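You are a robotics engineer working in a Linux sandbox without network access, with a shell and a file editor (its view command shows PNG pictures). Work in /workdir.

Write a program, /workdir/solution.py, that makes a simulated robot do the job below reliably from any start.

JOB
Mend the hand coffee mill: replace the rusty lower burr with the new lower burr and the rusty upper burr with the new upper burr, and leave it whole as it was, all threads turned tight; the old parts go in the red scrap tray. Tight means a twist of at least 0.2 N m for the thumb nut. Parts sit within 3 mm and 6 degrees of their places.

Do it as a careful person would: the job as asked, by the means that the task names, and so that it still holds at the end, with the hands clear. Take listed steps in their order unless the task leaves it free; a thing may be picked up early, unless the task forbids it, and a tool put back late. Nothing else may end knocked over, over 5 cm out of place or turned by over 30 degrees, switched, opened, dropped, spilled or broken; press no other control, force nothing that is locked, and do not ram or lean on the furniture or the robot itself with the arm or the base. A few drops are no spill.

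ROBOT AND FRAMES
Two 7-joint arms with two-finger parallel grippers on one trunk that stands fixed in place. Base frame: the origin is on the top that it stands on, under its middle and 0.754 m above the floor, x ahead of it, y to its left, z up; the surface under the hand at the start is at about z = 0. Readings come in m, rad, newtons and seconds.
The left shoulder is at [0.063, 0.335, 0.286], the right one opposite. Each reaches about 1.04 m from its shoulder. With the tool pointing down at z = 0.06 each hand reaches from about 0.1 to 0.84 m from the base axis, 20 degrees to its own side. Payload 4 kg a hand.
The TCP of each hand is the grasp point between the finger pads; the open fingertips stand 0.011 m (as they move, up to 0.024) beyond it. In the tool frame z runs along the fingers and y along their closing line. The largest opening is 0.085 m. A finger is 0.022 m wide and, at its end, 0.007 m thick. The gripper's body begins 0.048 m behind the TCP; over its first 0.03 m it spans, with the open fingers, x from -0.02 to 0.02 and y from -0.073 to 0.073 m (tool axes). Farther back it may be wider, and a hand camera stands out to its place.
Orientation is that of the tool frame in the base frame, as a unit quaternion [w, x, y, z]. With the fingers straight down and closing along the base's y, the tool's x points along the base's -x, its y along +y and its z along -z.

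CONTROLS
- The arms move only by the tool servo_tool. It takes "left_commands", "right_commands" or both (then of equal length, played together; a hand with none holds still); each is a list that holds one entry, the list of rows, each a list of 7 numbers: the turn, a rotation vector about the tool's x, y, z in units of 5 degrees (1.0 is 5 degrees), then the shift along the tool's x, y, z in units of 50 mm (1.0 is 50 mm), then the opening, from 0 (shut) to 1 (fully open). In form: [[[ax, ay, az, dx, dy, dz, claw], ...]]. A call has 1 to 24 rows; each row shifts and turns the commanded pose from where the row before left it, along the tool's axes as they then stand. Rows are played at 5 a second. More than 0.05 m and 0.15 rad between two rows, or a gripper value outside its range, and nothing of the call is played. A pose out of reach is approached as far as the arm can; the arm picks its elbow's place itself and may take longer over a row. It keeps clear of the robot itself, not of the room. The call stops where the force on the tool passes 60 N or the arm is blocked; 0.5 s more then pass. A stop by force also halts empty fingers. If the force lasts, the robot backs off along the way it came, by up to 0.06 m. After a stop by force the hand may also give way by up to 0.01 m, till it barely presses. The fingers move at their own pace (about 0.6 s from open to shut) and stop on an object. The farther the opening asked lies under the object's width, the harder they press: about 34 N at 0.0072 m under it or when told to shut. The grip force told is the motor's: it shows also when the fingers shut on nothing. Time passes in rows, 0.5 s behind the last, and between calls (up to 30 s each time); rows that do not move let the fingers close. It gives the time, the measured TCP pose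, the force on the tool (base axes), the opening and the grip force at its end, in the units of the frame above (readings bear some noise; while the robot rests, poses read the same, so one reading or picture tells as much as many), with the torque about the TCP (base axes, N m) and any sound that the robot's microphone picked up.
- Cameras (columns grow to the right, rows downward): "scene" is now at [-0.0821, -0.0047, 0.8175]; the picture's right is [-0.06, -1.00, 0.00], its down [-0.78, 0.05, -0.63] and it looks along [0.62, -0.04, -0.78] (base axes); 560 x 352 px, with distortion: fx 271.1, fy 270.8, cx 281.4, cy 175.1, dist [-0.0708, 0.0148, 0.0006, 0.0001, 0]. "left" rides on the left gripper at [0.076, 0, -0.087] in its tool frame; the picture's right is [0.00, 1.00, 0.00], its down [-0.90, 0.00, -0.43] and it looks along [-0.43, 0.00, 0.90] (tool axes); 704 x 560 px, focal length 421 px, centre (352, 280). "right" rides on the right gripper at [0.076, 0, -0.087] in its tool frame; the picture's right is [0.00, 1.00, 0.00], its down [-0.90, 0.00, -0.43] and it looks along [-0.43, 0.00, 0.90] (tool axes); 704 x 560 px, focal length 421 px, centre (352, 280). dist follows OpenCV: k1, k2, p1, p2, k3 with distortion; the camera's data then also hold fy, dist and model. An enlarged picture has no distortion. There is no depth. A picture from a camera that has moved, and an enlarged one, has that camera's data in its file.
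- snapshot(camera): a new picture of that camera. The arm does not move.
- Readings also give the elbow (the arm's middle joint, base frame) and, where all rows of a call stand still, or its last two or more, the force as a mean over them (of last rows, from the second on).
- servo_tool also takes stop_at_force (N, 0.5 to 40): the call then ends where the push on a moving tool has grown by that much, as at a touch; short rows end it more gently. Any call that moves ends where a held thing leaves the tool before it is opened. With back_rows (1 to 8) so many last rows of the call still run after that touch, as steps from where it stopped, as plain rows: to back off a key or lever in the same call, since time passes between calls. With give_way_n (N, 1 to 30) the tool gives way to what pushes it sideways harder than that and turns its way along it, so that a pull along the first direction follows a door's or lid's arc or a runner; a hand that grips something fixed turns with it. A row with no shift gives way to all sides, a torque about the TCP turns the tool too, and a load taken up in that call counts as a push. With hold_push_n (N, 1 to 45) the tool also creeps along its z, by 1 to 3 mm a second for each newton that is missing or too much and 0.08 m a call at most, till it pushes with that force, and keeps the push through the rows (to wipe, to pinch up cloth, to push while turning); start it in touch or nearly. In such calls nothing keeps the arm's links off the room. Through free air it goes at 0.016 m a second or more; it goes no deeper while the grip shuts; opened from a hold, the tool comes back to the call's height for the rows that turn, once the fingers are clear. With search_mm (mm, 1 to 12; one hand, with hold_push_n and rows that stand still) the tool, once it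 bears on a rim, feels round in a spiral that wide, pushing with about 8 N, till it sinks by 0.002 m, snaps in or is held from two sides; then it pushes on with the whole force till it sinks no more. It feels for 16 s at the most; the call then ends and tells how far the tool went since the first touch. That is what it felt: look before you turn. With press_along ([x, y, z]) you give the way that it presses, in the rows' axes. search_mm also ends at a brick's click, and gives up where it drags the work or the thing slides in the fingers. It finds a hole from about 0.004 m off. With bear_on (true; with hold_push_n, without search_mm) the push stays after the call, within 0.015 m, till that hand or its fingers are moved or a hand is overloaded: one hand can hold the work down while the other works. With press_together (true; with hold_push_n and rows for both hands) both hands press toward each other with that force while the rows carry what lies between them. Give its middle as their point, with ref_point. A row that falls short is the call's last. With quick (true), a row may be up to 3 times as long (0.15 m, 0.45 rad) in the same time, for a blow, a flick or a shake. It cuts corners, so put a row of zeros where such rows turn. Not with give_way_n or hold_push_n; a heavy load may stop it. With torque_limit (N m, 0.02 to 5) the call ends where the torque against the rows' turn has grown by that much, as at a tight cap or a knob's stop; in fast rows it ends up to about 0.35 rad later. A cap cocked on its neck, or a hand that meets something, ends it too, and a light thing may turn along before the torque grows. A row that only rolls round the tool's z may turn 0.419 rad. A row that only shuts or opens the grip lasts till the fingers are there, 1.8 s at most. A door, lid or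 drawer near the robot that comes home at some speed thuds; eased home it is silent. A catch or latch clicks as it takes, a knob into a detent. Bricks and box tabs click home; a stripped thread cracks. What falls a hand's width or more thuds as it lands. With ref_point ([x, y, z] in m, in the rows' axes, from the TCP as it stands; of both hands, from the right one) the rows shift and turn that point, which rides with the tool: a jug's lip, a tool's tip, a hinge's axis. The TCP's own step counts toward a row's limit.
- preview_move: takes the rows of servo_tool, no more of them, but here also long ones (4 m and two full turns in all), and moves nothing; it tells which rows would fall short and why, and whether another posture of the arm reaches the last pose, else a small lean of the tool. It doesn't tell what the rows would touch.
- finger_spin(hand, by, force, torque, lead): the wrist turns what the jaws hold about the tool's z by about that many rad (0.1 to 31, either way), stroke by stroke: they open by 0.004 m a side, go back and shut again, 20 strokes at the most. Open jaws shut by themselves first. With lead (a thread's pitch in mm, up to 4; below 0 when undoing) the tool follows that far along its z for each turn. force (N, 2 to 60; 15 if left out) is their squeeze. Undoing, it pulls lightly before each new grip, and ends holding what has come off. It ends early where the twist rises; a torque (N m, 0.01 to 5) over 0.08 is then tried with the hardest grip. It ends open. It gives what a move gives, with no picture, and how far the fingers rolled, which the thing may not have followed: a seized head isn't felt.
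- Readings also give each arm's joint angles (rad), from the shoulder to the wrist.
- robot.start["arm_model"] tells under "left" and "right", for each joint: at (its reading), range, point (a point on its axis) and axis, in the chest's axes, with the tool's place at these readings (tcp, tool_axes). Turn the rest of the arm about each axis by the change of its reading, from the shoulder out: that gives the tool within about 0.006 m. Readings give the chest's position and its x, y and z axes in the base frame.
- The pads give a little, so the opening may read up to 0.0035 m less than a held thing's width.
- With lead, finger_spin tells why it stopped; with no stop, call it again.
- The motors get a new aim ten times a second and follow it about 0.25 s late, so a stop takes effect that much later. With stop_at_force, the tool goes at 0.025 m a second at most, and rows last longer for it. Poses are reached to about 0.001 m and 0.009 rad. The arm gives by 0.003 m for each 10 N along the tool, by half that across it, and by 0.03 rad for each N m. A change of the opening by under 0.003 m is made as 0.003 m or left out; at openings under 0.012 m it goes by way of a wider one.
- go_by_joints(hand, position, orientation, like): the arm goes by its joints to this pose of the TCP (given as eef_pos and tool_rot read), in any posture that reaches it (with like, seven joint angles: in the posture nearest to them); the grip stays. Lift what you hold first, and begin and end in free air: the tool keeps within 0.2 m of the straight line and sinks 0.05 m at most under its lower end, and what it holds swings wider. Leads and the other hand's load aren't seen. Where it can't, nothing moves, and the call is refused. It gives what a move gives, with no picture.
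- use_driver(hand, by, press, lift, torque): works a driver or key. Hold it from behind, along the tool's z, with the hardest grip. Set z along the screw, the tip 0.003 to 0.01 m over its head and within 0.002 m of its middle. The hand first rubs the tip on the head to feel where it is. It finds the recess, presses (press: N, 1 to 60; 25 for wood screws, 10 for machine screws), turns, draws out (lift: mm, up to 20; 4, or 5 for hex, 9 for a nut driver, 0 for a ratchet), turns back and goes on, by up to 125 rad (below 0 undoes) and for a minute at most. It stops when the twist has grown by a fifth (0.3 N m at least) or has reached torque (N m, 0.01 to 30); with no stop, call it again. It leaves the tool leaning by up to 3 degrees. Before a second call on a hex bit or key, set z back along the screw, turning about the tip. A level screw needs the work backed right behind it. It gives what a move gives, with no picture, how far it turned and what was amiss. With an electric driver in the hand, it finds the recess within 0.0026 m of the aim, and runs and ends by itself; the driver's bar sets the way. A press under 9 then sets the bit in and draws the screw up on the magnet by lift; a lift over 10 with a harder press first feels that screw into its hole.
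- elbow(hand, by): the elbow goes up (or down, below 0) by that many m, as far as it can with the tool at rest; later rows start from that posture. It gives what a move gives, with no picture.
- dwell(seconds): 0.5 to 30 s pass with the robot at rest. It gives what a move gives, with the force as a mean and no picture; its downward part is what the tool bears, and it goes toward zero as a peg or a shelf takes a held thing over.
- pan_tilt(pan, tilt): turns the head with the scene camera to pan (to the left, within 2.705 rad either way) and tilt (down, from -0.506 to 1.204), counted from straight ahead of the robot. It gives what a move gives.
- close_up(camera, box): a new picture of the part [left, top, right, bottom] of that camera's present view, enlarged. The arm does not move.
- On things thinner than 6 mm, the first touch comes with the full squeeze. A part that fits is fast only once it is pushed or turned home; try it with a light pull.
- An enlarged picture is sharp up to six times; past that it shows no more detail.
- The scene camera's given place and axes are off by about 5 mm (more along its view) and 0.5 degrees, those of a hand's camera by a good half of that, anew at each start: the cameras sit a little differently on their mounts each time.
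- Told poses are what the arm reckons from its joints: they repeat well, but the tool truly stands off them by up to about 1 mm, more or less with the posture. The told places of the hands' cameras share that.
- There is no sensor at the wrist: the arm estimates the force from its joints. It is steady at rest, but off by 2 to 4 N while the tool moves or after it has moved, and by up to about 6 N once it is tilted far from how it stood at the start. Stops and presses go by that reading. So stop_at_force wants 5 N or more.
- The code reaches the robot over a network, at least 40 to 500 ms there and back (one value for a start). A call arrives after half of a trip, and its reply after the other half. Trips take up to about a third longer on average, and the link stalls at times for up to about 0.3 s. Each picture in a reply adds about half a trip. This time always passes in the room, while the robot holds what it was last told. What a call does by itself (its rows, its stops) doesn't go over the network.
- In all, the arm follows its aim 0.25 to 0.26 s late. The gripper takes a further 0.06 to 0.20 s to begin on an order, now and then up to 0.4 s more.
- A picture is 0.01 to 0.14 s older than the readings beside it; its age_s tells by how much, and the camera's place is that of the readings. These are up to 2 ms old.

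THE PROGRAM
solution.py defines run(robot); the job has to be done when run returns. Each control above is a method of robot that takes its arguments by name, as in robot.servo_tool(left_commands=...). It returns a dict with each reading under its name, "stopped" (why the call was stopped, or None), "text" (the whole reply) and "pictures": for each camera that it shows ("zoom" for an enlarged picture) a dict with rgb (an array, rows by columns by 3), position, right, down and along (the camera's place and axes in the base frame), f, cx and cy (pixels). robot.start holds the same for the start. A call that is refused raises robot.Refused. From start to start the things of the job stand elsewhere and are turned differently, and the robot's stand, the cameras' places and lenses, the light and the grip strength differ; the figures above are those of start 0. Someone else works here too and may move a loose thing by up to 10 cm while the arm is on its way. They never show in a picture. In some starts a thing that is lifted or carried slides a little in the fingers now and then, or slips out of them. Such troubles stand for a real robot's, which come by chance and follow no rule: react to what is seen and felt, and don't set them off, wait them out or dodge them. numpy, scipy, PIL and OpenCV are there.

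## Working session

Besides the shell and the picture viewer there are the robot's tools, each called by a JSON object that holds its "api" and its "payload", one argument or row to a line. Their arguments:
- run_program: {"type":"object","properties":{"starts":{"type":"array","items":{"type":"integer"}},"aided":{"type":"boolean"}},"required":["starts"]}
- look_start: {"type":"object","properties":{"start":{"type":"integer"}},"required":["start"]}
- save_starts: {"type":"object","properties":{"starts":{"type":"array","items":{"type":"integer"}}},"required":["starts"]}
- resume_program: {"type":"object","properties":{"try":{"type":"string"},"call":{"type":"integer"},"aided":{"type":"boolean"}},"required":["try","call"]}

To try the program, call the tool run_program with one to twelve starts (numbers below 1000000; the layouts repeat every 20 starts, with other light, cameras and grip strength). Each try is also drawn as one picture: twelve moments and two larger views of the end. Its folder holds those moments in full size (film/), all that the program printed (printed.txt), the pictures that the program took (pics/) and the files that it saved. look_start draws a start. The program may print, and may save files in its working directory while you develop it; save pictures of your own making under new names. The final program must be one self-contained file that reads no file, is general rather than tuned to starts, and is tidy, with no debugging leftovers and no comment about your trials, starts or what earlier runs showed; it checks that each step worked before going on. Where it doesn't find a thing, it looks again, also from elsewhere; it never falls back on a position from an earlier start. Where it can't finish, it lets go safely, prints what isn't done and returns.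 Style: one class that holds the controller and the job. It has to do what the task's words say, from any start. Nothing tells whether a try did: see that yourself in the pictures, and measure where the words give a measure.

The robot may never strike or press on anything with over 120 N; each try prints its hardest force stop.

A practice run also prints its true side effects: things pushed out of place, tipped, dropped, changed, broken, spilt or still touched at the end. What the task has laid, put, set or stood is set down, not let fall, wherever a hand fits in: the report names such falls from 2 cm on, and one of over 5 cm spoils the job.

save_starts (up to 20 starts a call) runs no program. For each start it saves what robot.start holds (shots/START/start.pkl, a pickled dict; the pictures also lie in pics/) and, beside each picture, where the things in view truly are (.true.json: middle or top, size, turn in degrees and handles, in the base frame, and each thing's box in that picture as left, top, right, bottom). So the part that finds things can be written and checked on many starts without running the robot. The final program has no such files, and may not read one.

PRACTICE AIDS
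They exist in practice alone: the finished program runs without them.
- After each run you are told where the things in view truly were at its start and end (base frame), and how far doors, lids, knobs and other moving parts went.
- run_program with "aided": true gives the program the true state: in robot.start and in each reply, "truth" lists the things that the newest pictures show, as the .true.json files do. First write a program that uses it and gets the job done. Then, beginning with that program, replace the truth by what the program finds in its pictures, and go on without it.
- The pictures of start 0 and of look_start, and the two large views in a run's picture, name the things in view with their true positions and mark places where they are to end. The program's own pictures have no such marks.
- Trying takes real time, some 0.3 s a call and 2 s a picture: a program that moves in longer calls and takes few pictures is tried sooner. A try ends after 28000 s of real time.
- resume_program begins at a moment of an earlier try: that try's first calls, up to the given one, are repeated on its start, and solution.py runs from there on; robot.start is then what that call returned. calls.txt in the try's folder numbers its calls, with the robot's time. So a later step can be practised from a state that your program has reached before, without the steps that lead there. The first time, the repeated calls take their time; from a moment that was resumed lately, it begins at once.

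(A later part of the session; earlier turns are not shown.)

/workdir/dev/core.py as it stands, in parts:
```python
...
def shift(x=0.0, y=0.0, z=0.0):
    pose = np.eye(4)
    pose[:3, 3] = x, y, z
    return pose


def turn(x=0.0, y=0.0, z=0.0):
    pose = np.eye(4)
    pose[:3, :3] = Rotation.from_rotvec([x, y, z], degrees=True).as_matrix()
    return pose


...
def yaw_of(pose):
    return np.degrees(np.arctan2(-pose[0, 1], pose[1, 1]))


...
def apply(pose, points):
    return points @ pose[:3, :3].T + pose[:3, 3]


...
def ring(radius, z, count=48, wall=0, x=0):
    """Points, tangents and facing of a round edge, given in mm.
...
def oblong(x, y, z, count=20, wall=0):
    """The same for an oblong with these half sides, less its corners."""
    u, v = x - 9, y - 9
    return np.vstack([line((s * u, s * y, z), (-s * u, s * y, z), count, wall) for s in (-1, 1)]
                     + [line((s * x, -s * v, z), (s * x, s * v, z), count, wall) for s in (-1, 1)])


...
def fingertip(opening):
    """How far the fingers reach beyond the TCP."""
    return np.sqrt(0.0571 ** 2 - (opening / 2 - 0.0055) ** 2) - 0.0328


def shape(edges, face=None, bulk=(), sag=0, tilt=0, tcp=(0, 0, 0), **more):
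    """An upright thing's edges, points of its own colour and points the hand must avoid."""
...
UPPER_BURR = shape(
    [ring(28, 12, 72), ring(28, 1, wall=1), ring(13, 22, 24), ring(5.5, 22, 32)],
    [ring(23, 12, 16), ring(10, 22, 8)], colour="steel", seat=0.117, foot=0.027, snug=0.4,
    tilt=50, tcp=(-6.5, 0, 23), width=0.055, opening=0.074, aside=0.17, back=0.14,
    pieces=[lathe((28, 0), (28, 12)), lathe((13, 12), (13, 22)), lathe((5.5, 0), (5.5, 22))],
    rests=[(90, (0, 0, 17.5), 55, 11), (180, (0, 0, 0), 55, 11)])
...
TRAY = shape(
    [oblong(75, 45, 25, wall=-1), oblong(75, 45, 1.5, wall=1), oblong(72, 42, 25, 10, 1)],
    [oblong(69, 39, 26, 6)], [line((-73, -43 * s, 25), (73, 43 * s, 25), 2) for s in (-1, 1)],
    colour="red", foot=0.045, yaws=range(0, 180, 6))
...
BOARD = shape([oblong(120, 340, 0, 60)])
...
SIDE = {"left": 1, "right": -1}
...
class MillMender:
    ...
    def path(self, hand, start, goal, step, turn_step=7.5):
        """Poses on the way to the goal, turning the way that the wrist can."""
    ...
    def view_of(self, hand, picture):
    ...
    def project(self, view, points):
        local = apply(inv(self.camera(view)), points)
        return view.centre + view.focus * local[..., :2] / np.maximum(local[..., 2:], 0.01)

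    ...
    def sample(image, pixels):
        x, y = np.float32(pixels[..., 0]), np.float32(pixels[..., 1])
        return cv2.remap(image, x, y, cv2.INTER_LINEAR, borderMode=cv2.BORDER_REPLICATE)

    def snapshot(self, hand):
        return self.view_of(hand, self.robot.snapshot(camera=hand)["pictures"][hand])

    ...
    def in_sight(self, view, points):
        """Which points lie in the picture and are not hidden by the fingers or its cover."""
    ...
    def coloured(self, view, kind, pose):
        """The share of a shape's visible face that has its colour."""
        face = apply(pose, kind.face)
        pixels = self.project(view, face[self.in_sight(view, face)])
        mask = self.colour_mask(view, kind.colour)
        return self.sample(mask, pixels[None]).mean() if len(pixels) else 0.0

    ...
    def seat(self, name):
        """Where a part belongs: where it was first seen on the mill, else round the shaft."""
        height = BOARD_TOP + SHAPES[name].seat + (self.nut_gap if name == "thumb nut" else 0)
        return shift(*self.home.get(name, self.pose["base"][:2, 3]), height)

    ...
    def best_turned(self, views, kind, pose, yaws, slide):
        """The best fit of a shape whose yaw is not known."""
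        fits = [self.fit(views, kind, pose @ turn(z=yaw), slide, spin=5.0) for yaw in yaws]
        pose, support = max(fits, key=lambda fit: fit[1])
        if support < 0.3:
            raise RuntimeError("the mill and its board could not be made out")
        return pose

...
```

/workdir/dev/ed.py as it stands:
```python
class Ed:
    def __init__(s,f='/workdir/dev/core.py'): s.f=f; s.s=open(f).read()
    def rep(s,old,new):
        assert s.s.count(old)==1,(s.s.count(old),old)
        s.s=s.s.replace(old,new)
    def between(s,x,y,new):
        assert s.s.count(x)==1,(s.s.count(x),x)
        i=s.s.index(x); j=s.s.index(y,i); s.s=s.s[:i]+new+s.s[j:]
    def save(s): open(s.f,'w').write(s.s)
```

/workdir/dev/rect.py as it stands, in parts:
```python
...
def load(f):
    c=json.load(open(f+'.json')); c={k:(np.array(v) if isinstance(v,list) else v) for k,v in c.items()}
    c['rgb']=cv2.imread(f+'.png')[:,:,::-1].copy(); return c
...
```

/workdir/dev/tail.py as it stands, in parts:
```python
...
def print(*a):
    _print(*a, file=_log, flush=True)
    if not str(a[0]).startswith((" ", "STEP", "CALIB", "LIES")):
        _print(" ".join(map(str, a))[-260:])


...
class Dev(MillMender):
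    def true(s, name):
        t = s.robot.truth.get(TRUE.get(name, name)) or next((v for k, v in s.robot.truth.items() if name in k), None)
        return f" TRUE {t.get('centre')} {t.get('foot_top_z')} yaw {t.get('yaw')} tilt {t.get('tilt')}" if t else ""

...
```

View /tmp/b1029.png

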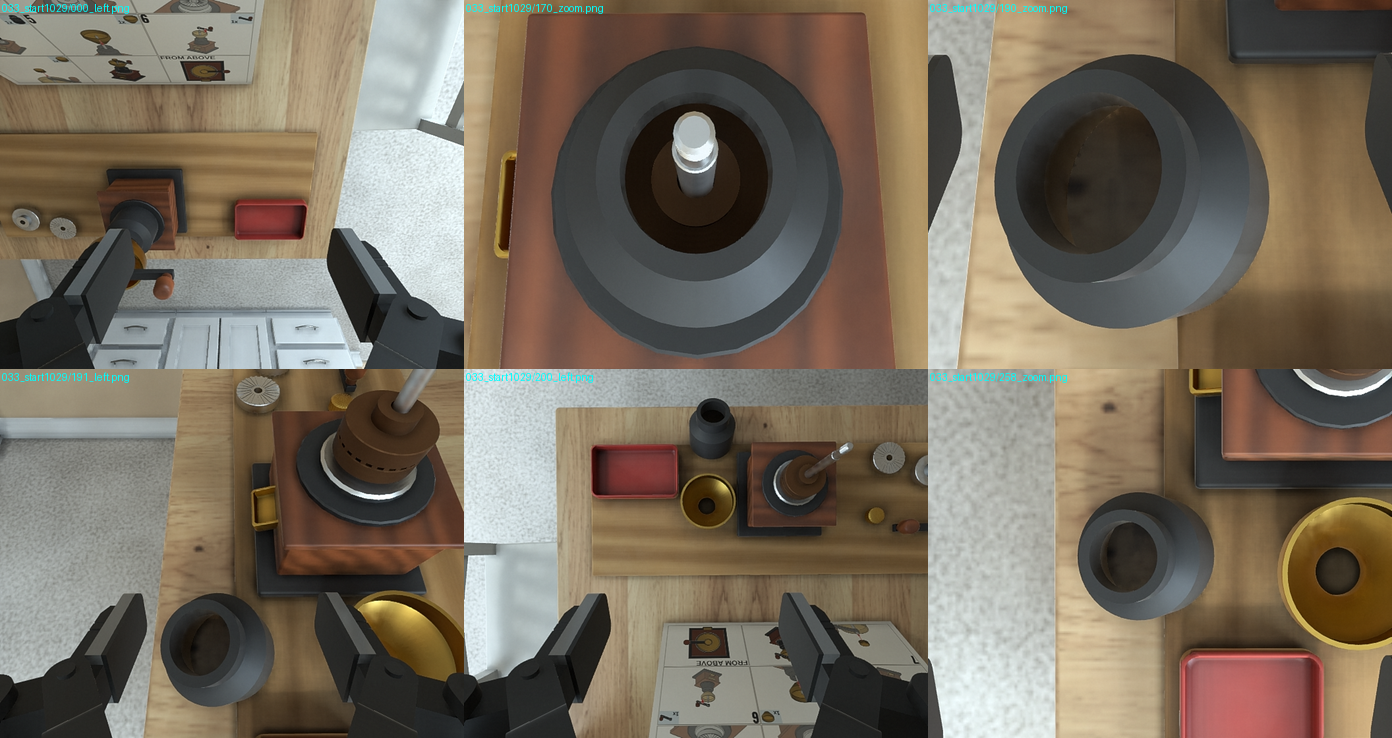

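```bash
cd /workdir && for f in runs/0{25,27,29,30,31,32}_start*/log.txt; do echo "$(echo $f | cut -d/ -f2) $(grep -m1 'CALIB left' $f | sed 's/.*mill//' | cut -c1-22) $(grep -m1 ' TURNED' $f | cut -c14-150)"; done; cat runs/033_start1029/pics/012_right.json; cat dev/off.py
```

```text
025_start1000  [504.9  19.8  12. ] l  [479.7  20.3  11.7] lean 0.1 yaw -0.2 [(0.47, 0), (0.46, 0), (0.45, 0), (0.29, -23), (0.28, 20)]
025_start1001  [555.  -30.3  12. ] l  [531.2 -31.4  11.7] lean 0.1 yaw 0.1 [(0.49, 0), (0.48, 0), (0.47, 0), (0.3, -18), (0.29, 23)]
025_start1002  [555.3 -30.5  12. ] l  [532.  -29.5  11.9] lean 0.0 yaw -0.2 [(0.49, 0), (0.48, 0), (0.47, 0), (0.3, 20), (0.28, -18)]
025_start1003  [555. -30.  12.] lean  [529.8 -25.6  12. ] lean 0.1 yaw 0.3 [(0.46, 0), (0.45, 0), (0.44, 0), (0.27, 21), (0.27, -17)]
025_start1004  [505.2  19.9  12. ] l  [480.4  19.4  11.9] lean 0.1 yaw 0.3 [(0.51, 0), (0.31, 10), (0.3, -17)]
025_start1005  [555.1 -29.5  12. ] l  [530.2 -28.7  11.6] lean 0.2 yaw -0.2 [(0.54, 0), (0.53, 0), (0.52, 0), (0.3, -19), (0.29, 20)]
025_start1006  [555.1 -29.8  12. ] l  [530.3 -31.3  11.9] lean 0.1 yaw 0.3 [(0.58, 0), (0.57, 0), (0.28, 22), (0.27, -26)]
025_start1007  [555.  -29.6  12. ] l  [528.9 -30.6  11.5] lean 0.2 yaw 0.1 [(0.55, 0), (0.29, 23), (0.29, -16)]
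025_start1008  [555.5  19.8  12. ] l  [530.2  20.9  11.8] lean 0.2 yaw 0.2 [(0.63, 0), (0.62, 0), (0.6, 0), (0.31, 22), (0.3, -19)]
025_start1009  [555.2 -29.8  12. ] l  [529.9 -27.1  12. ] lean 0.1 yaw 0.2 [(0.52, 0), (0.51, 0), (0.5, 0), (0.49, 0), (0.32, -17)]
025_start1010  [554.4 -30.7  12. ] l  [530.2 -34.7  12.1] lean 0.3 yaw 0.2 [(0.51, 0), (0.5, 0), (0.28, 19), (0.28, -23)]
025_start1011  [555.1 -29.4  12. ] l  [530.7 -28.5  11.6] lean 0.1 yaw 0.3 [(0.51, 0), (0.5, 0), (0.49, 0), (0.29, -20), (0.27, 21)]
027_start1012  [504.8  20.   12. ] l  [480.2  21.9  11.8] lean 0.2 yaw -0.3 [(0.5, 0), (0.49, 0), (0.48, 0), (0.47, 0), (0.46, 0)]
027_start1013  [555.4 -30.   12. ] l  [530.6 -32.5  11.6] lean 0.3 yaw 0.0 [(0.53, 0), (0.52, 0), (0.3, 20), (0.28, -26)]
027_start1014  [504.7  20.   12. ] l  [478.2  21.   11.5] lean 0.1 yaw -0.0 [(0.5, 0), (0.49, 0), (0.3, 21), (0.29, -19), (0.28, -10)]
027_start1015  [555.4 -30.1  12. ] l  [531.5 -30.   11.8] lean 0.0 yaw 0.1 [(0.45, 0), (0.43, 0), (0.42, 0), (0.28, 21), (0.28, -18)]
027_start1016  [505.4  20.2  12. ] l  [479.7  20.1  12. ] lean 0.1 yaw -0.1 [(0.5, 0), (0.49, 0), (0.27, -19), (0.26, 27)]
027_start1017  [554.8 -30.   12. ] l  [530.4 -27.6  11.8] lean 0.1 yaw 0.2 [(0.43, 0), (0.41, 0), (0.4, 0), (0.28, -19), (0.27, 19)]
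027_start1018  [505.1  20.7  12. ] l  [480.   19.9  12.1] lean 0.1 yaw 0.4 [(0.44, 0), (0.43, 0), (0.28, 21), (0.28, -20)]
027_start1019  [505.1  20.1  12. ] l  [480.6  20.2  11.5] lean 0.1 yaw 0.0 [(0.56, 0), (0.31, -17), (0.26, 28)]
027_start1020  [505.9  19.5  12. ] l  [483.   20.3  11.8] lean 0.3 yaw 0.1 [(0.54, 0), (0.53, 0), (0.32, 15), (0.27, -20)]
027_start1021  [555.3 -30.   12. ] l  [529.3 -29.   11.7] lean 0.1 yaw 0.1 [(0.49, 0), (0.48, 0), (0.3, -17), (0.28, 21)]
027_start1022  [555.8 -30.7  12. ] l  [530.  -30.8  12.1] lean 0.1 yaw -0.5 [(0.48, 0), (0.29, -14), (0.28, 8), (0.28, -18), (0.26, 20)]
027_start1023  [555.2 -29.6  12. ] l  [529.9 -32.9  12. ] lean 0.2 yaw 0.1 [(0.57, 0), (0.56, 0), (0.29, 21), (0.29, -18)]
029_start0  [504.6  19.4  12. ] l  [481.1  21.1  11.8] lean 0.1 yaw 0.3 [(0.41, 0), (0.4, 0), (0.29, -20), (0.28, 28)]
029_start1  [554.9 -30.1  12. ] l  [529.7 -27.4  12. ] lean 0.1 yaw 0.1 [(0.45, 0), (0.44, 0), (0.43, 0), (0.31, -18), (0.27, 20)]
029_start13  [554.9 -30.   12. ] l  [530.5 -32.7  12.3] lean 0.3 yaw 0.2 [(0.57, 0), (0.53, 0), (0.3, -16), (0.3, -17), (0.29, 20)]
029_start14  [504.9  20.1  12. ] l  [479.2  20.9  11.7] lean 0.1 yaw 0.1 [(0.51, 0), (0.5, 0), (0.3, 20), (0.3, -16)]
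029_start2  [555.1 -30.1  12. ] l  [529.6 -29.8  11.8] lean 0.0 yaw -0.2 [(0.44, 0), (0.43, 0), (0.3, 21), (0.27, -17)]
029_start3  [555.4 -30.   12. ] l  [529.5 -27.9  11.8] lean 0.1 yaw -0.1 [(0.5, 0), (0.48, 0), (0.3, 10), (0.29, -18), (0.27, 21)]
029_start4  [504.8  19.8  12. ] l  [479.1  20.3  11.9] lean 0.1 yaw 0.2 [(0.54, 0), (0.32, -21), (0.3, -6), (0.29, 27)]
029_start58  [504.8  20.2  12. ] l  [479.3  24.3  11.8] lean 0.1 yaw 0.0 [(0.41, 0), (0.4, 0), (0.31, -19), (0.28, 19)]
029_start8  [555.1  19.5  12. ] l  [530.4  20.   11.6] lean 0.2 yaw -0.2 [(0.57, 0), (0.56, 0), (0.34, 9), (0.29, 20), (0.29, -19)]
030_start0  [504.7  19.4  12. ] l  [478.2  20.2  11.7] lean 0.2 yaw -0.0 [(0.42, 0), (0.4, 0), (0.3, 20), (0.3, -19)]
030_start13  [555. -30.  12.] lean  [530.7 -32.7  12.3] lean 0.3 yaw 0.2 [(0.56, 0), (0.55, 0), (0.52, 0), (0.3, 22), (0.28, -24)]
030_start2  [555.1 -30.1  12. ] l  [597.  -39.7  11.8] lean 0.1 yaw -0.1 [(0.46, 0), (0.45, 0), (0.43, 0), (0.28, 19), (0.28, 8)]
030_start4  [504.8  20.   12. ] l  [479.3  20.7  11.9] lean 0.2 yaw 0.1 [(0.54, 0), (0.53, 0), (0.29, 22), (0.27, -24)]
030_start5  [554.7 -30.1  12. ] l  [529.4 -33.3  11.5] lean 0.3 yaw 0.2 [(0.57, 0), (0.56, 0), (0.28, 19), (0.28, -17)]
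030_start6  [555.5 -29.3  12. ] l  [530.3 -29.9  11.5] lean 0.2 yaw -0.2 [(0.52, 0), (0.51, 0), (0.5, 0), (0.29, 20), (0.27, -16)]
031_start0  [504.7  19.4  12. ] l  [481.1  20.3  11.6] lean 0.1 yaw 0.3 [(0.45, 0), (0.44, 0), (0.43, 0), (0.31, -15), (0.28, 22)]
031_start10  [555.6 -30.4  12. ] l  [529.2 -31.8  11.6] lean 0.2 yaw -0.4 [(0.51, 0), (0.3, -18), (0.27, 20)]
031_start11  [554.9 -30.7  12. ] l  [531.  -33.8  12.3] lean 0.1 yaw 0.0 [(0.45, 0), (0.44, 0), (0.43, 0), (0.29, 19), (0.28, -17)]
031_start12  [505.4  20.2  12. ] l  [482.9  22.   11.7] lean 0.1 yaw 0.2 [(0.48, 0), (0.47, 0), (0.46, 0), (0.45, 0), (0.29, -21)]
031_start7  [554.7 -30.2  12. ] l  [529.2 -26.8  11.9] lean 0.1 yaw 0.6 [(0.51, 1), (0.31, 21), (0.28, -18)]
031_start9  [554.4 -30.2  12. ] l  [526.8 -27.8  11.9] lean 0.1 yaw -0.1 [(0.43, 0), (0.41, 0), (0.29, 22), (0.28, -18)]
032_start1  [555.  -30.2  12. ] l  [529.7 -34.   12.2] lean 0.2 yaw 0.2 [(0.46, 0), (0.45, 0), (0.42, 0), (0.31, 20), (0.25, -23)]
032_start14  [505.   20.1  12. ] l  [479.   21.1  11.7] lean 0.1 yaw 0.0 [(0.5, 0), (0.49, 0), (0.31, -20), (0.29, 18)]
032_start15  [556.1 -30.6  12. ] l  [531.4 -31.7  11.6] lean 0.1 yaw -0.2 [(0.58, 0), (0.57, 0), (0.3, 9), (0.29, -19), (0.28, 22)]
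032_start16  [504.8  19.8  12. ] l  [480.6  23.2  11.8] lean 0.2 yaw -0.3 [(0.43, 0), (0.42, 0), (0.41, 0), (0.4, 0), (0.31, -19)]
032_start3  [555.3 -30.1  12. ] l  [529.6 -28.4  11.7] lean 0.0 yaw -0.1 [(0.51, 0), (0.5, 0), (0.29, -17), (0.27, 20)]
032_start8  [555.2  19.4  12. ] l  [530.8  20.3  11.7] lean 0.2 yaw -0.2 [(0.56, 0), (0.55, 0), (0.54, 0), (0.29, -18), (0.27, 21)]
{"position": [0.4552, -0.1202, 0.5201], "right": [0.0031, -1.0, 0.0014], "down": [-1.0, -0.0031, 0.0065], "along": [-0.0065, -0.0015, -1.0], "f": 421.2, "cx": 352.0, "cy": 280.0, "age_s": 0.029}import sys,json,pickle,time
sys.path.insert(0,'/workdir/dev')
from core import *
import core
from rect import load
np.set_printoptions(precision=2,suppress=True,linewidth=200)
class Fake:
    start=pickle.load(open('/workdir/shots/0/start.pkl','rb'))
    class Refused(Exception): pass
m=MillMender(Fake())
MOUNT={}
for h in SIDE:
    v=m.view_of(h,Fake.start['pictures'][h]); MOUNT[h]=inv(v.tool)@v.told
def V(f,h,w=0.085):
    c=load(f) if isinstance(f,str) else f
    v=m.view_of(h,c); v.tool=v.told@inv(MOUNT[h]); v.opening=w; v.rgb=c['rgb']; return v
def draw(v,items,txt=''):
    im=(255*(v.rgb/255)**0.7).astype(np.uint8)[:,:,::-1].copy()
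    for kind,pose in items:
        P=apply(pose,kind.edges[:,0]); F=kind.edges[:,2]@pose[:3,:3].T
        ok=m.in_sight(v,P)&(((m.camera(v)[:3,3]-P)*F).sum(1)>0.005)
        for p in m.project(v,P[ok]): cv2.circle(im,(int(p[0]*8),int(p[1]*8)),14,(0,255,0),-1,cv2.LINE_AA,3)
    cv2.putText(im,txt,(5,25),0,0.8,(0,0,255),2)
    return im
def sheet(ims,n,sc,out='/tmp/a.png'):
    ims=[cv2.resize(i,(int(704*sc),int(560*sc)),interpolation=cv2.INTER_AREA) for i in ims]
    ims+=[ims[0]*0]*(-len(ims)%n)
    cv2.imwrite(out,np.vstack([np.hstack(ims[i:i+n]) for i in range(0,len(ims),n)]))
import glob,os
class Run:
    def __init__(s,d):
        s.d='/workdir/runs/'+d; s.views,s.fits,s.states=pickle.load(open(s.d+'/log.pkl','rb'))
        fs=sorted((f[:-4] for f in glob.glob(s.d+'/pics/*.png') if not os.path.basename(f).startswith('000')),key=lambda f:int(os.path.basename(f).split('_')[0]))
        s.file=dict(zip(sorted(k for k in s.views if k),fs))
    def view(s,n):
        c=load(s.file[n]); v=m.view_of('left',c); vars(v).update(s.views[n]); v.rgb=c['rgb']; v.cover=vars(v).get('load',v.cover)
        f=[f for f in s.fits if max(f[0])>=n]; m.camera_error=dict((f[0] if f else s.fits[-1])[7])
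        return v
    def show(s,ns,n=5,sc=0.55):
        ims=[]
        for k in ns:
            v=s.view(k); F=[f for f in s.fits if f[0]==[k]]
            if F:
                f=max(F,key=lambda f:f[6])
                if f[8]: v.cover=None
                ims.append(draw(v,[(SHAPES.get(f[1],CRANK),f[5])],f'{k} {f[1]} {f[6]:.2f}'))
            else: ims.append(draw(v,[],str(k)))
        sheet(ims,n,sc); return ims
```

```bash
cd /workdir && cat dev/rect.py | head -20; ls shots | tr '\n' ' '; ls runs | sed 's/_start.*//' | uniq -c | tr '\n' ' '; cat > dev/sv.py <<'X'
# survey data set: first overview of each hand for each start
import sys; sys.path.insert(0,'/workdir/dev')
from off import *
def truth(start):
    T={}
    for f in glob.glob(f'/workdir/shots/{start%20}/pics/*.true.json'):
        j=json.load(open(f)); j=j if isinstance(j,list) else j.get('things',j)
        for t in j: T[t['name']]=t
    return T
def sets():
    out={}
    for d in sorted(glob.glob('/workdir/runs/*_start*')):
        try: s=int(d.split('start')[1])
        except ValueError: continue
        got={}
        for h in SIDE:
            for f in sorted(glob.glob(d+f'/pics/*_{h}.json'))[1:3]:
                p=json.load(open(f))['position']
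                if abs(p[0]-0.455)<0.012 and abs(p[1]-0.12*SIDE[h])<0.01 and abs(p[2]-0.52)<0.01: got.setdefault(h,f[:-5])
        if len(got)==2: out.setdefault(s,[]).append((d,got))
    return out
if __name__=='__main__':
    S=sets(); print(len(S),sum(map(len,S.values())),sorted(S)); print(truth(9))
X
python3 dev/sv.py | cut -c1-1800
```

```text
import json,numpy as np,cv2
def load(f):
    c=json.load(open(f+'.json')); c={k:(np.array(v) if isinstance(v,list) else v) for k,v in c.items()}
    c['rgb']=cv2.imread(f+'.png')[:,:,::-1].copy(); return c
def proj(c,P):
    d=P-c['position']; z=d@c['along']
    return np.stack([c['cx']+c['f']*(d@c['right'])/z,c['cy']+c['f']*(d@c['down'])/z],-1)
def rect(c,O,u0,u1,z0,z1,s=6,U=None,V=None,gam=0.6,g=10):
    O=np.array(O,float)
    if U is None:
        d=O-c['position']; U=np.array([d[1],-d[0],0]); U/=np.linalg.norm(U)
    V=np.array([0,0,1.]) if V is None else np.array(V); U=np.array(U)
    u=np.arange(u0,u1,1/s); z=np.arange(z1,z0,-1/s)
    P=O+u[None,:,None]*U/1000+z[:,None,None]*V/1000
    m=(proj(c,P)-0.5).astype(np.float32)
    im=cv2.remap(c['rgb'],m[...,0],m[...,1],cv2.INTER_CUBIC)
    im=(255*(im/255)**gam).astype(np.uint8)[:,:,::-1].copy(); ov=im.copy()
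    for a in range(int(np.ceil(u0/g)*g),u1,g):
        x=int((a-u0)*s); cv2.line(ov,(x,0),(x,9999),(255,255,0),1); cv2.putText(im,str(a),(x+1,10),0,0.35,(0,0,255))
    for a in range(int(np.ceil(z0/g)*g),z1,g):
0 1 10 101 11 12 13 14 15 16 17 18 19 2 222 3 343 4 464 5 585 6 7 706 8 9       1 002       1 003       1 004       1 005       1 006       1 007       1 008       4 010       3 011       4 012      12 013       1 014       4 015       6 016      12 017       6 018      12 019       5 020       1 021      12 022      10 023       6 024      12 025      10 026      12 027       9 028       9 029       6 030       6 031       6 032      12 033 54 110 [0, 1, 2, 3, 4, 5, 6, 7, 8, 9, 10, 11, 12, 13, 14, 15, 16, 58, 1000, 1001, 1002, 1003, 1004, 1005, 1006, 1007, 1008, 1009, 1010, 1011, 1012, 1013, 1014, 1015, 1016, 1017, 1018, 1019, 1020, 1021, 1022, 1023, 1024, 1025, 1026, 1027, 1028, 1029, 1030, 1031, 1032, 1033, 1034, 1035]
{'new lower burr': {'name': 'new lower burr', 'centre': [0.618, -0.226, 0.019], 'size': [0.054, 0.054, 0.013], 'yaw': -94.0, 'tilt': 0, 'foot_top_z': [0.012, 0.025], 'box': [65, 329, 109, 365]}, 'new upper burr': {'name': 'new upper burr', 'centre': [0.595, -0.3, 0.023], 'size': [0.054, 0.054, 0.022], 'yaw': 90.0, 'tilt': 0, 'foot_top_z': [0.012, 0.034], 'box': [8, 315, 54, 352]}, 'burr housing': {'name': 'burr housing', 'centre': [0.555, -0.03, 0.139], 'size': [0.078, 0.078, 0.07], 'yaw': 90.0, 'tilt': 0, 'foot_top_z': [0.104, 0.174], 'box': [147, 316, 227, 387]}, 'bean hopper': {'name': 'bean hopper', 'centre': [0.555, -0.03, 0.191], 'size': [0.09, 0.09, 0.054], 'yaw': 90.0, 'tilt': 0, 'foot_top_z': [0.164, 0.218], 'box': [109, 361, 208, 415]}, 'mill crank': {'name': 'mill crank', 'centre': [0.555, 0.014, 0.246], 'size': [0.105, 0.026, 0.044],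 'yaw': 90.0, 'tilt': 0, 'foot_top_z': [0.224, 0.268], 'box': [201, 411, 248, 457]}, 'thumb nut': {'name': 'thumb nut', 'centre': [0.555, -0.03, 0.247], 'size': [0.028, 0.028, 0.018], 'yaw': 90.0, 'tilt': 0, 'foot_top_z': [0.238, 0.256]}, 'mill scrap': {'name': 'mill scrap', 'top': [0.595, 0.225, 0.016], 'size': [0.144, 0.084], 'yaw': 90.0}, 'coffee mill leaflet': {'name': 'coffee mill leaflet', 'centre': [0.225, -0.03, 0.133], 'size': [0.42, 0.193, 0.265], 'yaw': 90.0, 'tilt': 0, 'foot_top_z': [0.0, 0.265], 'box': [0, 0, 377, 134]}, 'coffee mill base': {'name': 'coffee mill base', 'centre': [0.558, -0.03, 0.131], 'size': [0.15, 0.155, 0.238], 'yaw': 90.0, 'tilt': 0, 'foot_top_z': [0.012, 0.25], 'box': [133, 259, 272, 382]}, 'oak work board': {'name': 'oak work board', 'centre': [0.53, -0.03, 0.006], 'size': [0.68, 0.24, 0.012], 'yaw': 90.0, 'tilt': 0, 'foot_top_z': [0.0, 0.012], 'box': [0, 205, 466, 362]}}
```

```bash
cd /workdir && cat > dev/t8.py <<'X'
from sv import *
S=sets()
def raw(v): return np.log(cv2.GaussianBlur(np.float32(v.rgb),(0,0),0.7)+10)
def at(v,P):
    px=m.project(v,P); ok=m.in_sight(v,P)
    if ok.sum()<4: return np.full(3,np.nan)
    c=m.sample(raw(v),px[ok][None])[0]
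    return np.median(np.column_stack([c[:,0]-c[:,1],c[:,1]-c[:,2],c[:,1]]),0)
def finger(v):
    tip=fingertip(0.085)
    P=np.array([(x,s*0.0425,z) for x in np.linspace(-0.008,0.008,5) for s in (-1,1) for z in np.linspace(tip-0.032,tip-0.005,8)])
    c=m.sample(raw(v),m.project(v,apply(v.tool,P))[None])[0]
    return np.median(np.column_stack([c[:,0]-c[:,1],c[:,1]-c[:,2],c[:,1]]),0)
rows=[];keys=[]
for s,L in S.items():
    d,got=L[-1]; T=truth(s); ax=np.array(T['bean hopper']['centre'][:2])
    for h in SIDE:
        v=V(got[h],h); v0=V(d+f'/pics/000_{h}',h)
        rim=apply(shift(*ax,0.164),ring(43.4,54,48)[:,0])
        board=np.array([(ax[0]+x,ax[1]+y,0.012) for x in np.linspace(-0.14,-0.09,6) for y in np.linspace(-0.3,0.3,30)])
        tray=apply(shift(ax[0]+0.04,ax[1]+0.255,0.012)@turn(z=90),TRAY.face)
        steel=apply(shift(*T['new upper burr']['centre'][:2],0.012),UPPER_BURR.face)
        iron=np.array([(ax[0]-0.072,ax[1]+y,0.022) for y in np.linspace(-0.06,0.06,30)])
        rows.append([finger(v0),finger(v),at(v,board),at(v,rim),at(v,tray),at(v,steel),at(v,iron)]); keys.append((s,h))
R=np.array(rows); pickle.dump((keys,R),open('/tmp/col.pkl','wb'))
for i,n in enumerate('finger0 finger board rim tray steel iron'.split()):
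    print(f'{n:8s} mean',np.nanmean(R[:,i],0),'sd',np.nanstd(R[:,i],0),'min',np.nanmin(R[:,i],0),'max',np.nanmax(R[:,i],0))
    for j,r in enumerate(('finger0','finger','board')):
        if j==i: continue
        o=[]
        for c in (0,1):
            ok=np.isfinite(R[:,i,c]); a=np.polyfit(R[ok,j,c],R[ok,i,c],1); res=R[ok,i,c]-np.polyval(a,R[ok,j,c]); o.append(f'slope {a[0]:.2f} sd {res.std():.3f} max {abs(res).max():.2f}')
        print('      by',r,o)
print(R[keys.index((1031,'left'))])
X
cd dev && python3 t8.py
```

```text
finger0  mean [0.02 0.03 4.06] sd [0.04 0.04 0.17] min [-0.07 -0.05  3.4 ] max [0.21 0.13 4.42]
      by finger ['slope 0.68 sd 0.028 max 0.08', 'slope 0.46 sd 0.034 max 0.09']
      by board ['slope 0.90 sd 0.023 max 0.06', 'slope 0.60 sd 0.033 max 0.08']
finger   mean [0.04 0.06 4.07] sd [0.04 0.04 0.22] min [-0.07 -0.02  3.45] max [0.28 0.22 4.41]
      by finger0 ['slope 0.74 sd 0.030 max 0.10', 'slope 0.51 sd 0.036 max 0.11']
      by board ['slope 1.07 sd 0.015 max 0.05', 'slope 0.97 sd 0.021 max 0.07']
board    mean [0.24 0.34 4.66] sd [0.04 0.04 0.15] min [0.13 0.26 4.09] max [0.44 0.47 4.94]
      by finger0 ['slope 0.75 sd 0.021 max 0.07', 'slope 0.51 sd 0.030 max 0.09']
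      by finger ['slope 0.81 sd 0.013 max 0.04', 'slope 0.76 sd 0.019 max 0.06']
rim      mean [0.25 0.6  4.42] sd [0.07 0.08 0.35] min [0.14 0.34 3.61] max [0.56 0.8  5.26]
      by finger0 ['slope 0.75 sd 0.060 max 0.17', 'slope 0.55 sd 0.080 max 0.25']
      by finger ['slope 1.10 sd 0.049 max 0.09', 'slope 1.15 sd 0.068 max 0.21']
      by board ['slope 1.17 sd 0.052 max 0.09', 'slope 1.31 sd 0.068 max 0.24']
tray     mean [0.68 0.04 4.09] sd [0.13 0.04 0.26] min [ 0.41 -0.03  3.49] max [1.07 0.18 4.67]
      by finger0 ['slope 0.75 sd 0.129 max 0.31', 'slope 0.53 sd 0.032 max 0.09']
      by finger ['slope 1.77 sd 0.110 max 0.26', 'slope 0.70 sd 0.025 max 0.07']
      by board ['slope 1.94 sd 0.112 max 0.27', 'slope 0.93 sd 0.017 max 0.05']
steel    mean [0.05 0.06 4.81] sd [0.05 0.05 0.19] min [-0.08 -0.03  4.24] max [0.3  0.26 5.12]
      by finger0 ['slope 0.69 sd 0.039 max 0.16', 'slope 0.39 sd 0.047 max 0.21']
      by finger ['slope 0.93 sd 0.028 max 0.14', 'slope 0.79 sd 0.037 max 0.21']
      by board ['slope 1.06 sd 0.028 max 0.16', 'slope 0.95 sd 0.035 max 0.22']
iron     mean [0.06 0.05 3.95] sd [0.07 0.09 0.21] min [-0.06 -0.08  3.4 ] max [0.27 0.36 4.37]
      by finger0 ['slope 0.67 sd 0.067 max 0.18', 'slope 0.32 sd 0.093 max 0.32']
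      by finger ['slope 1.04 sd 0.058 max 0.16', 'slope 1.04 sd 0.084 max 0.29']
      by board ['slope 1.01 sd 0.062 max 0.17', 'slope 1.00 sd 0.086 max 0.29']
[[0.21 0.12 4.09]
 [0.28 0.22 3.64]
 [0.44 0.47 4.53]
 [0.56 0.8  4.12]
 [1.07 0.18 3.74]
 [0.3  0.2  4.52]
 [0.27 0.15 3.66]]
```

```bash
cd /workdir && cat > dev/t9.py <<'X'
from sv import *
S=sets()
ims=[]
for s in (1029,2,1031,1017,58,0,1015,16):
    d,got=S[s][-1]; T=truth(s); c=np.array(T['bean hopper']['centre'][:2])-(0.025,0)
    for h in SIDE:
        v=V(got[h],h)
        X,Y=np.meshgrid(np.arange(0.22,-0.2,-0.002),np.arange(0.44,-0.44,-0.002),indexing='ij')
        P=np.stack([X+c[0],Y+c[1],0*X+0.012],-1)
        im=m.sample(v.rgb,m.project(v,P)); im[~m.in_sight(v,P.reshape(-1,3)).reshape(X.shape)]//=3
        ims.append(im[:,:,::-1])
cv2.imwrite('/tmp/a.png',np.vstack([np.hstack(ims[i:i+4]) for i in range(0,16,4)]))
X
cd dev && python3 t9.py
```

```text
(no output)
```

View /tmp/a.png

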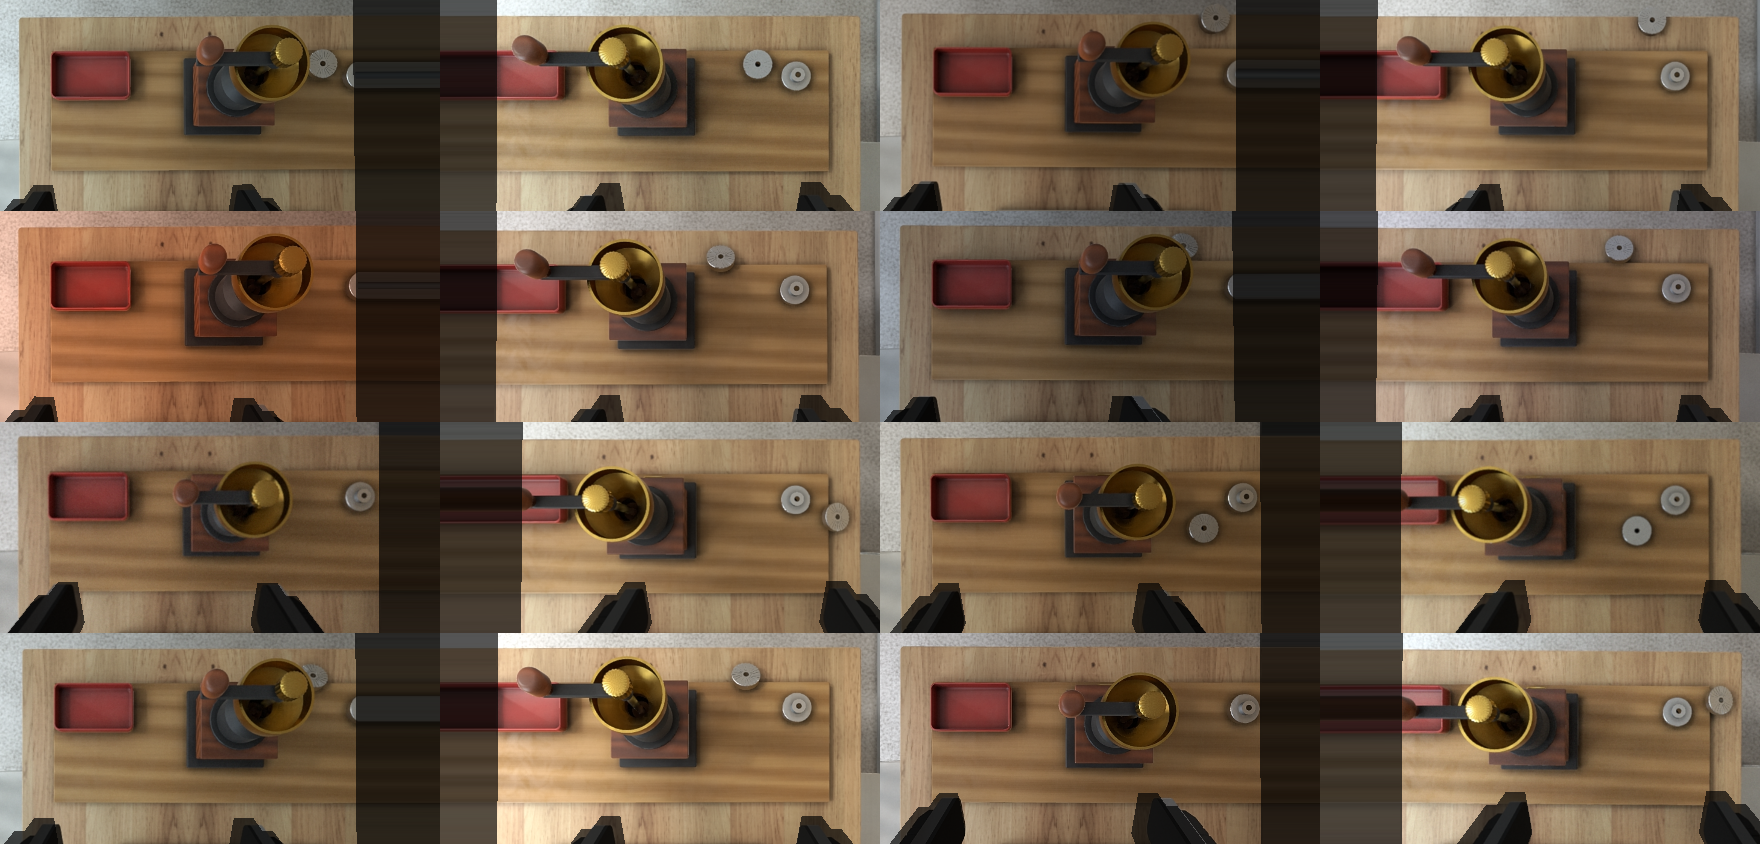

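```bash
cd /workdir && cp dev/core.py dev/core_033.py && python3 - <<'X'
import sys; sys.path.insert(0,'dev')
from ed import Ed
e=Ed()
e.rep('''BOARD = shape([oblong(120, 340, 0, 60)])
''','''BOARD = shape([oblong(120, 340, 0, 60)])
TABLE_ROUND_BOARD = shape([oblong(138, 358, -12, 30)], colour="wood")
''')
e.rep('''        self.camera_error = {hand: np.eye(4) for hand in SIDE}
''','''        self.camera_error = {hand: np.eye(4) for hand in SIDE}
        self.colour_cast = {}
''')
e.rep('''        return self.view_of(hand, self.robot.snapshot(camera=hand)["pictures"][hand])
''','''        """A whole picture. In a hand's first one, its grey finger pads show the colour cast."""
        view = self.view_of(hand, self.robot.snapshot(camera=hand)["pictures"][hand])
        self.colour_cast.setdefault(hand, self.pad_colour(view) - PAD_TINT)
        return view

    def pad_colour(self, view):
        pads = np.array([(x, side * view.opening / 2, fingertip(view.opening) - z)
                         for x in np.linspace(-0.008, 0.008, 5) for side in (-1, 1)
                         for z in np.linspace(0.005, 0.032, 8)])
        pixels = self.project(view, apply(view.tool, pads))
        return np.median(self.sample(view.image, pixels[None])[0], axis=0)
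''')
e.rep('''    @staticmethod
    def colour_mask(view, colour):
        red, green, blue = np.moveaxis(view.image, 2, 0)
''','''    def colour_mask(self, view, colour):
        red, green, blue = np.moveaxis(view.image - self.colour_cast[view.hand], 2, 0)
''')
e.rep('''            "brass": (green - blue > 0.55) & (red - green < 0.5),
''','''            "brass": (green - blue > 0.55) & (red - green < 0.5), "wood": red - blue > 0.3,
''')
e.rep('''BOARD_TOP = 0.012
''','''PAD_TINT = np.float32([0.04, 0.0, -0.06])
BOARD_TOP = 0.012
''')
e.rep('''        slopes, places = [], []
        for heading, tilt in attitudes:
''','''        self.camera_error[hand] = np.eye(4)
        slopes, places = [], []
        for heading, tilt in attitudes:
''')
e.rep('''    def top_view(self, hand):
''','''    def measure_board(self, views):
        """The board's pose: of the outlines round the mill, the best with table all round it."""
        offsets = (-0.04, 0.0, 0.04)
        guesses = [self.seat("base") @ turn(z=yaw) @ shift(x, y)
                   for yaw in range(-16, 17, 8) for x in offsets for y in offsets]
        fits = [self.fit(views, BOARD, guess, 0.016, spin=4.0) for guess in guesses]

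        def merit(pose, support):
            return support + np.mean([self.coloured(v, TABLE_ROUND_BOARD, pose) for v in views])
        pose, support = max(fits, key=lambda fit: merit(*fit))
        if support < 0.3:
            raise RuntimeError("the board could not be made out")
        return pose

    def top_view(self, hand):
''')
e.rep('''            raise RuntimeError("the mill and its board could not be made out")
''','''            raise RuntimeError("the mill could not be made out")
''')
e.rep('''        self.board = self.best_turned(views, BOARD, self.seat("base"), range(-20, 21, 5), 0.03)
''','''        self.board = self.measure_board(views)
''')
e.rep('''        views = []
        for hand, attitudes in (
''','''        views, self.height_doubt = [], 0.005
        for hand, attitudes in (
''')
e.save()
X
awk 'length>100' dev/core.py; cat > dev/t10.py <<'X'
from sv import *
S=sets(); part=int(sys.argv[1]); k=0
for s,L in S.items():
  for d,got in L[-2:]:
    k+=1
    if k%2!=part: continue
    T=truth(s); ax=np.array(T['bean hopper']['centre'][:2])
    views=[V(got[h],h) for h in ('right','left')]
    m.colour_cast={v.hand:m.pad_colour(v)-PAD_TINT for v in views}
    m.camera_error={h:np.eye(4) for h in SIDE}
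    try: m.camera_error=dict(pickle.load(open(d+'/log.pkl','rb'))[1][-1][7])
    except Exception: pass
    m.pose['base']=shift(*ax,0.012)
    F=[]; of=m.fit
    def fit(*a,**k):
        r=of(*a,**k); F.append(r); return r
    m.fit=fit; t=time.process_time()
    try: p=m.measure_board(views)
    except RuntimeError: p=np.eye(4)
    t=time.process_time()-t
    del m.fit
    err=lambda p:(p[:2,3]-ax+(0.025,0))*1000
    M=[(su+np.mean([m.coloured(v,TABLE_ROUND_BOARD,q) for v in views]),su,q) for q,su in F]
    good=[x for x in M if norm(err(x[2]))<10 and abs(yaw_of(x[2]))<2]; bad=max((x for x in M if not(norm(err(x[2]))<10 and abs(yaw_of(x[2]))<2)),key=lambda x:x[0])
    g=max(good,key=lambda x:x[0],default=(0,0))
    print(d[14:],err(p).round(),f'{yaw_of(p):.1f} n{len(good)} good {g[0]:.2f}/{g[1]:.2f} bad {bad[0]:.2f}/{bad[1]:.2f}',err(bad[2]).round(),round(yaw_of(bad[2])),f'margin {g[0]-bad[0]:.2f} cpu {t:.1f}',flush=True)
X
cd dev; export OMP_NUM_THREADS=1 OPENBLAS_NUM_THREADS=1; (python3 t10.py 0 > /tmp/o0 & python3 t10.py 1 > /tmp/o1; wait); cat /tmp/o0 /tmp/o1 | awk '{print $(NF-2), $0}' | sort -n | cut -d' ' -f2- | head -24; cat /tmp/o0 /tmp/o1 | wc -l; grep -h "1029\|030_start2 " /tmp/o0 /tmp/o1
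```

```text
033_start1035 [  3. -10.] 0.1 n0 good 0.00/0.00 bad 1.38/0.40 [  3. -10.] 0 margin -1.38 cpu 2.3
030_start0 [-4. 60.] 0.4 n10 good 0.92/0.41 bad 1.02/0.45 [-4. 60.] 0 margin -0.10 cpu 2.3
033_start1026 [-3. 12.] 0.2 n2 good 1.37/0.38 bad 1.47/0.47 [-3. 12.] 0 margin -0.10 cpu 2.4
022_start7 [ -0. -29.] 0.6 n7 good 1.04/0.49 bad 1.12/0.39 [ -0. -29.] 1 margin -0.08 cpu 2.5
027_start1018 [ -2. -10.] -0.3 n8 good 1.12/0.41 bad 1.20/0.38 [ -2. -10.] 0 margin -0.08 cpu 2.3
033_start1029 [ -1. -15.] 0.0 n6 good 1.10/0.46 bad 1.18/0.39 [ -1. -15.] 0 margin -0.07 cpu 2.3
029_start13 [  1. -58.] 0.1 n6 good 1.06/0.53 bad 1.12/0.51 [  1. -58.] 0 margin -0.06 cpu 2.4
031_start7 [ -0. -59.] 0.5 n9 good 1.08/0.47 bad 1.14/0.48 [ -0. -59.] 1 margin -0.06 cpu 2.4
032_start16 [  0. -29.] -0.3 n6 good 1.32/0.41 bad 1.38/0.41 [  0. -29.] 0 margin -0.06 cpu 2.4
033_start1031 [ -6. -24.] 0.2 n6 good 1.03/0.46 bad 1.08/0.36 [ -6. -24.] 0 margin -0.06 cpu 2.4
030_start13 [  1. -58.] 0.1 n9 good 1.02/0.53 bad 1.08/0.51 [  1. -58.] 0 margin -0.05 cpu 2.4
027_start1014 [-2. 42.] 0.0 n7 good 1.35/0.47 bad 1.39/0.45 [-2. 42.] 0 margin -0.04 cpu 2.3
027_start1016 [-0. 38.] -0.2 n9 good 1.14/0.48 bad 1.18/0.42 [-0. 38.] 0 margin -0.04 cpu 2.2
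028_start58 [ -1. -27.] -0.0 n6 good 1.33/0.39 bad 1.36/0.38 [ -1. -27.] 0 margin -0.04 cpu 2.4
027_start1015 [ 1. 61.] 0.1 n9 good 0.90/0.43 bad 0.93/0.49 [ 1. 61.] 0 margin -0.03 cpu 2.2
033_start1028 [-2. 57.] -0.2 n6 good 1.23/0.47 bad 1.27/0.50 [-2. 57.] 0 margin -0.03 cpu 2.5
025_start1001 [  1. -33.] 0.1 n8 good 1.45/0.47 bad 1.46/0.47 [  1. -33.] 0 margin -0.01 cpu 2.6
025_start1006 [ 0. -1.] 0.2 n8 good 1.06/0.56 bad 1.04/0.46 [  1. -64.] 0 margin 0.01 cpu 2.5
029_start3 [-0.  2.] -0.1 n8 good 1.44/0.47 bad 1.43/0.45 [ -0. -29.] 0 margin 0.01 cpu 2.5
031_start9 [-3.  2.] -0.1 n6 good 1.34/0.40 bad 1.33/0.38 [ -3. -13.] 0 margin 0.01 cpu 2.6
024_start9 [-3.  2.] 0.0 n6 good 1.33/0.41 bad 1.31/0.39 [ 0. 21.] 0 margin 0.02 cpu 2.6
025_start1011 [1. 2.] 0.3 n6 good 1.46/0.48 bad 1.44/0.46 [  1. -10.] 0 margin 0.02 cpu 2.3
027_start1012 [0. 2.] -0.3 n7 good 1.43/0.46 bad 1.41/0.44 [ 1. 41.] 0 margin 0.02 cpu 2.2
027_start1019 [1. 0.] 0.0 n10 good 1.34/0.53 bad 1.32/0.50 [  1. -63.] 0 margin 0.02 cpu 2.3
69
030_start2 [-1. -0.] -0.2 n11 good 1.39/0.41 bad 1.29/0.44 [ -1. -62.] 0 margin 0.10 cpu 2.6
033_start1029 [ -1. -15.] 0.0 n6 good 1.10/0.46 bad 1.18/0.39 [ -1. -15.] 0 margin -0.07 cpu 2.3
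```

```bash
cd /workdir/dev && python3 - <<'X'
from off import *
mx={}
for d in sorted(glob.glob('/workdir/runs/02[57]_*/log.pkl')):
    st=pickle.load(open(d,'rb'))[2]
    for k,b in st.items():
        if k=='lies': continue
        s=pickle.loads(b)
        for n,h in s['home'].items():
            mx.setdefault(n,{}).setdefault(d,[]).append(norm(h-s['pose']['base'][:2,3])*1000)
for n,v in mx.items(): print(n,np.sort([max(x) for x in v.values()]).round(1))
X
```

```text
thumb nut [0.3 0.3 0.4 0.5 0.6 0.6 0.7 0.7 0.8 0.9 0.9 0.9 0.9 1.  1.  1.  1.  1.  1.  1.1 1.1 1.1 1.2 1.5]
crank [0.2 0.2 0.3 0.4 0.4 0.4 0.4 0.5 0.5 0.5 0.5 0.5 0.5 0.6 0.6 0.6 0.6 0.6 0.7 0.8 0.8 0.9 1.  1. ]
hopper [0.5 0.6 0.6 0.6 0.8 0.8 0.8 0.8 0.9 1.  1.  1.  1.  1.1 1.1 1.1 1.2 1.2 1.3 1.3 1.6 1.8 1.8 1.8]
housing [0.7 0.7 0.8 0.8 0.8 0.9 1.  1.  1.  1.1 1.1 1.1 1.1 1.2 1.2 1.2 1.2 1.2 1.3 1.6 1.6 1.7 1.9 2. ]
rusty upper burr [0.6 0.7 0.7 0.8 0.8 0.9 0.9 1.  1.  1.  1.  1.1 1.1 1.2 1.2 1.3 1.3 1.4 1.4 1.6 1.8 1.9 2.  2.6]
rusty lower burr [0.5 0.6 0.6 0.8 0.9 0.9 0.9 1.  1.  1.  1.  1.  1.1 1.2 1.2 1.2 1.3 1.3 1.3 1.6 1.6 1.9 2.  2. ]
```

```bash
cd /workdir && cat > dev/t9.py <<'X'
from sv import *
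S=sets()
ims=[]
for s in (1029,2,1031,1017,58,0,1015,13):
    d,got=S[s][-1]; T=truth(s); c=np.array(T['bean hopper']['centre'][:2])-(0.025,0)
    for h in SIDE:
        v=V(got[h],h)
        X,Y=np.meshgrid(np.arange(0.22,-0.2,-0.002),np.arange(0.44,-0.44,-0.002),indexing='ij')
        P=np.stack([X+c[0],Y+c[1],0*X+0.012],-1)
        im=m.sample(v.image-m.pad_colour(v)+PAD_TINT,m.project(v,P))
        im=cv2.applyColorMap(np.uint8(np.clip((im[...,1]-im[...,2])/0.5,0,1)*255),cv2.COLORMAP_JET)
        im[~m.in_sight(v,P.reshape(-1,3)).reshape(X.shape)]//=3
        ims.append(im)
cv2.imwrite('/tmp/a.png',np.vstack([np.hstack(ims[i:i+4]) for i in range(0,16,4)]))
X
cd dev && python3 t9.py
```

```text
(no output)
```

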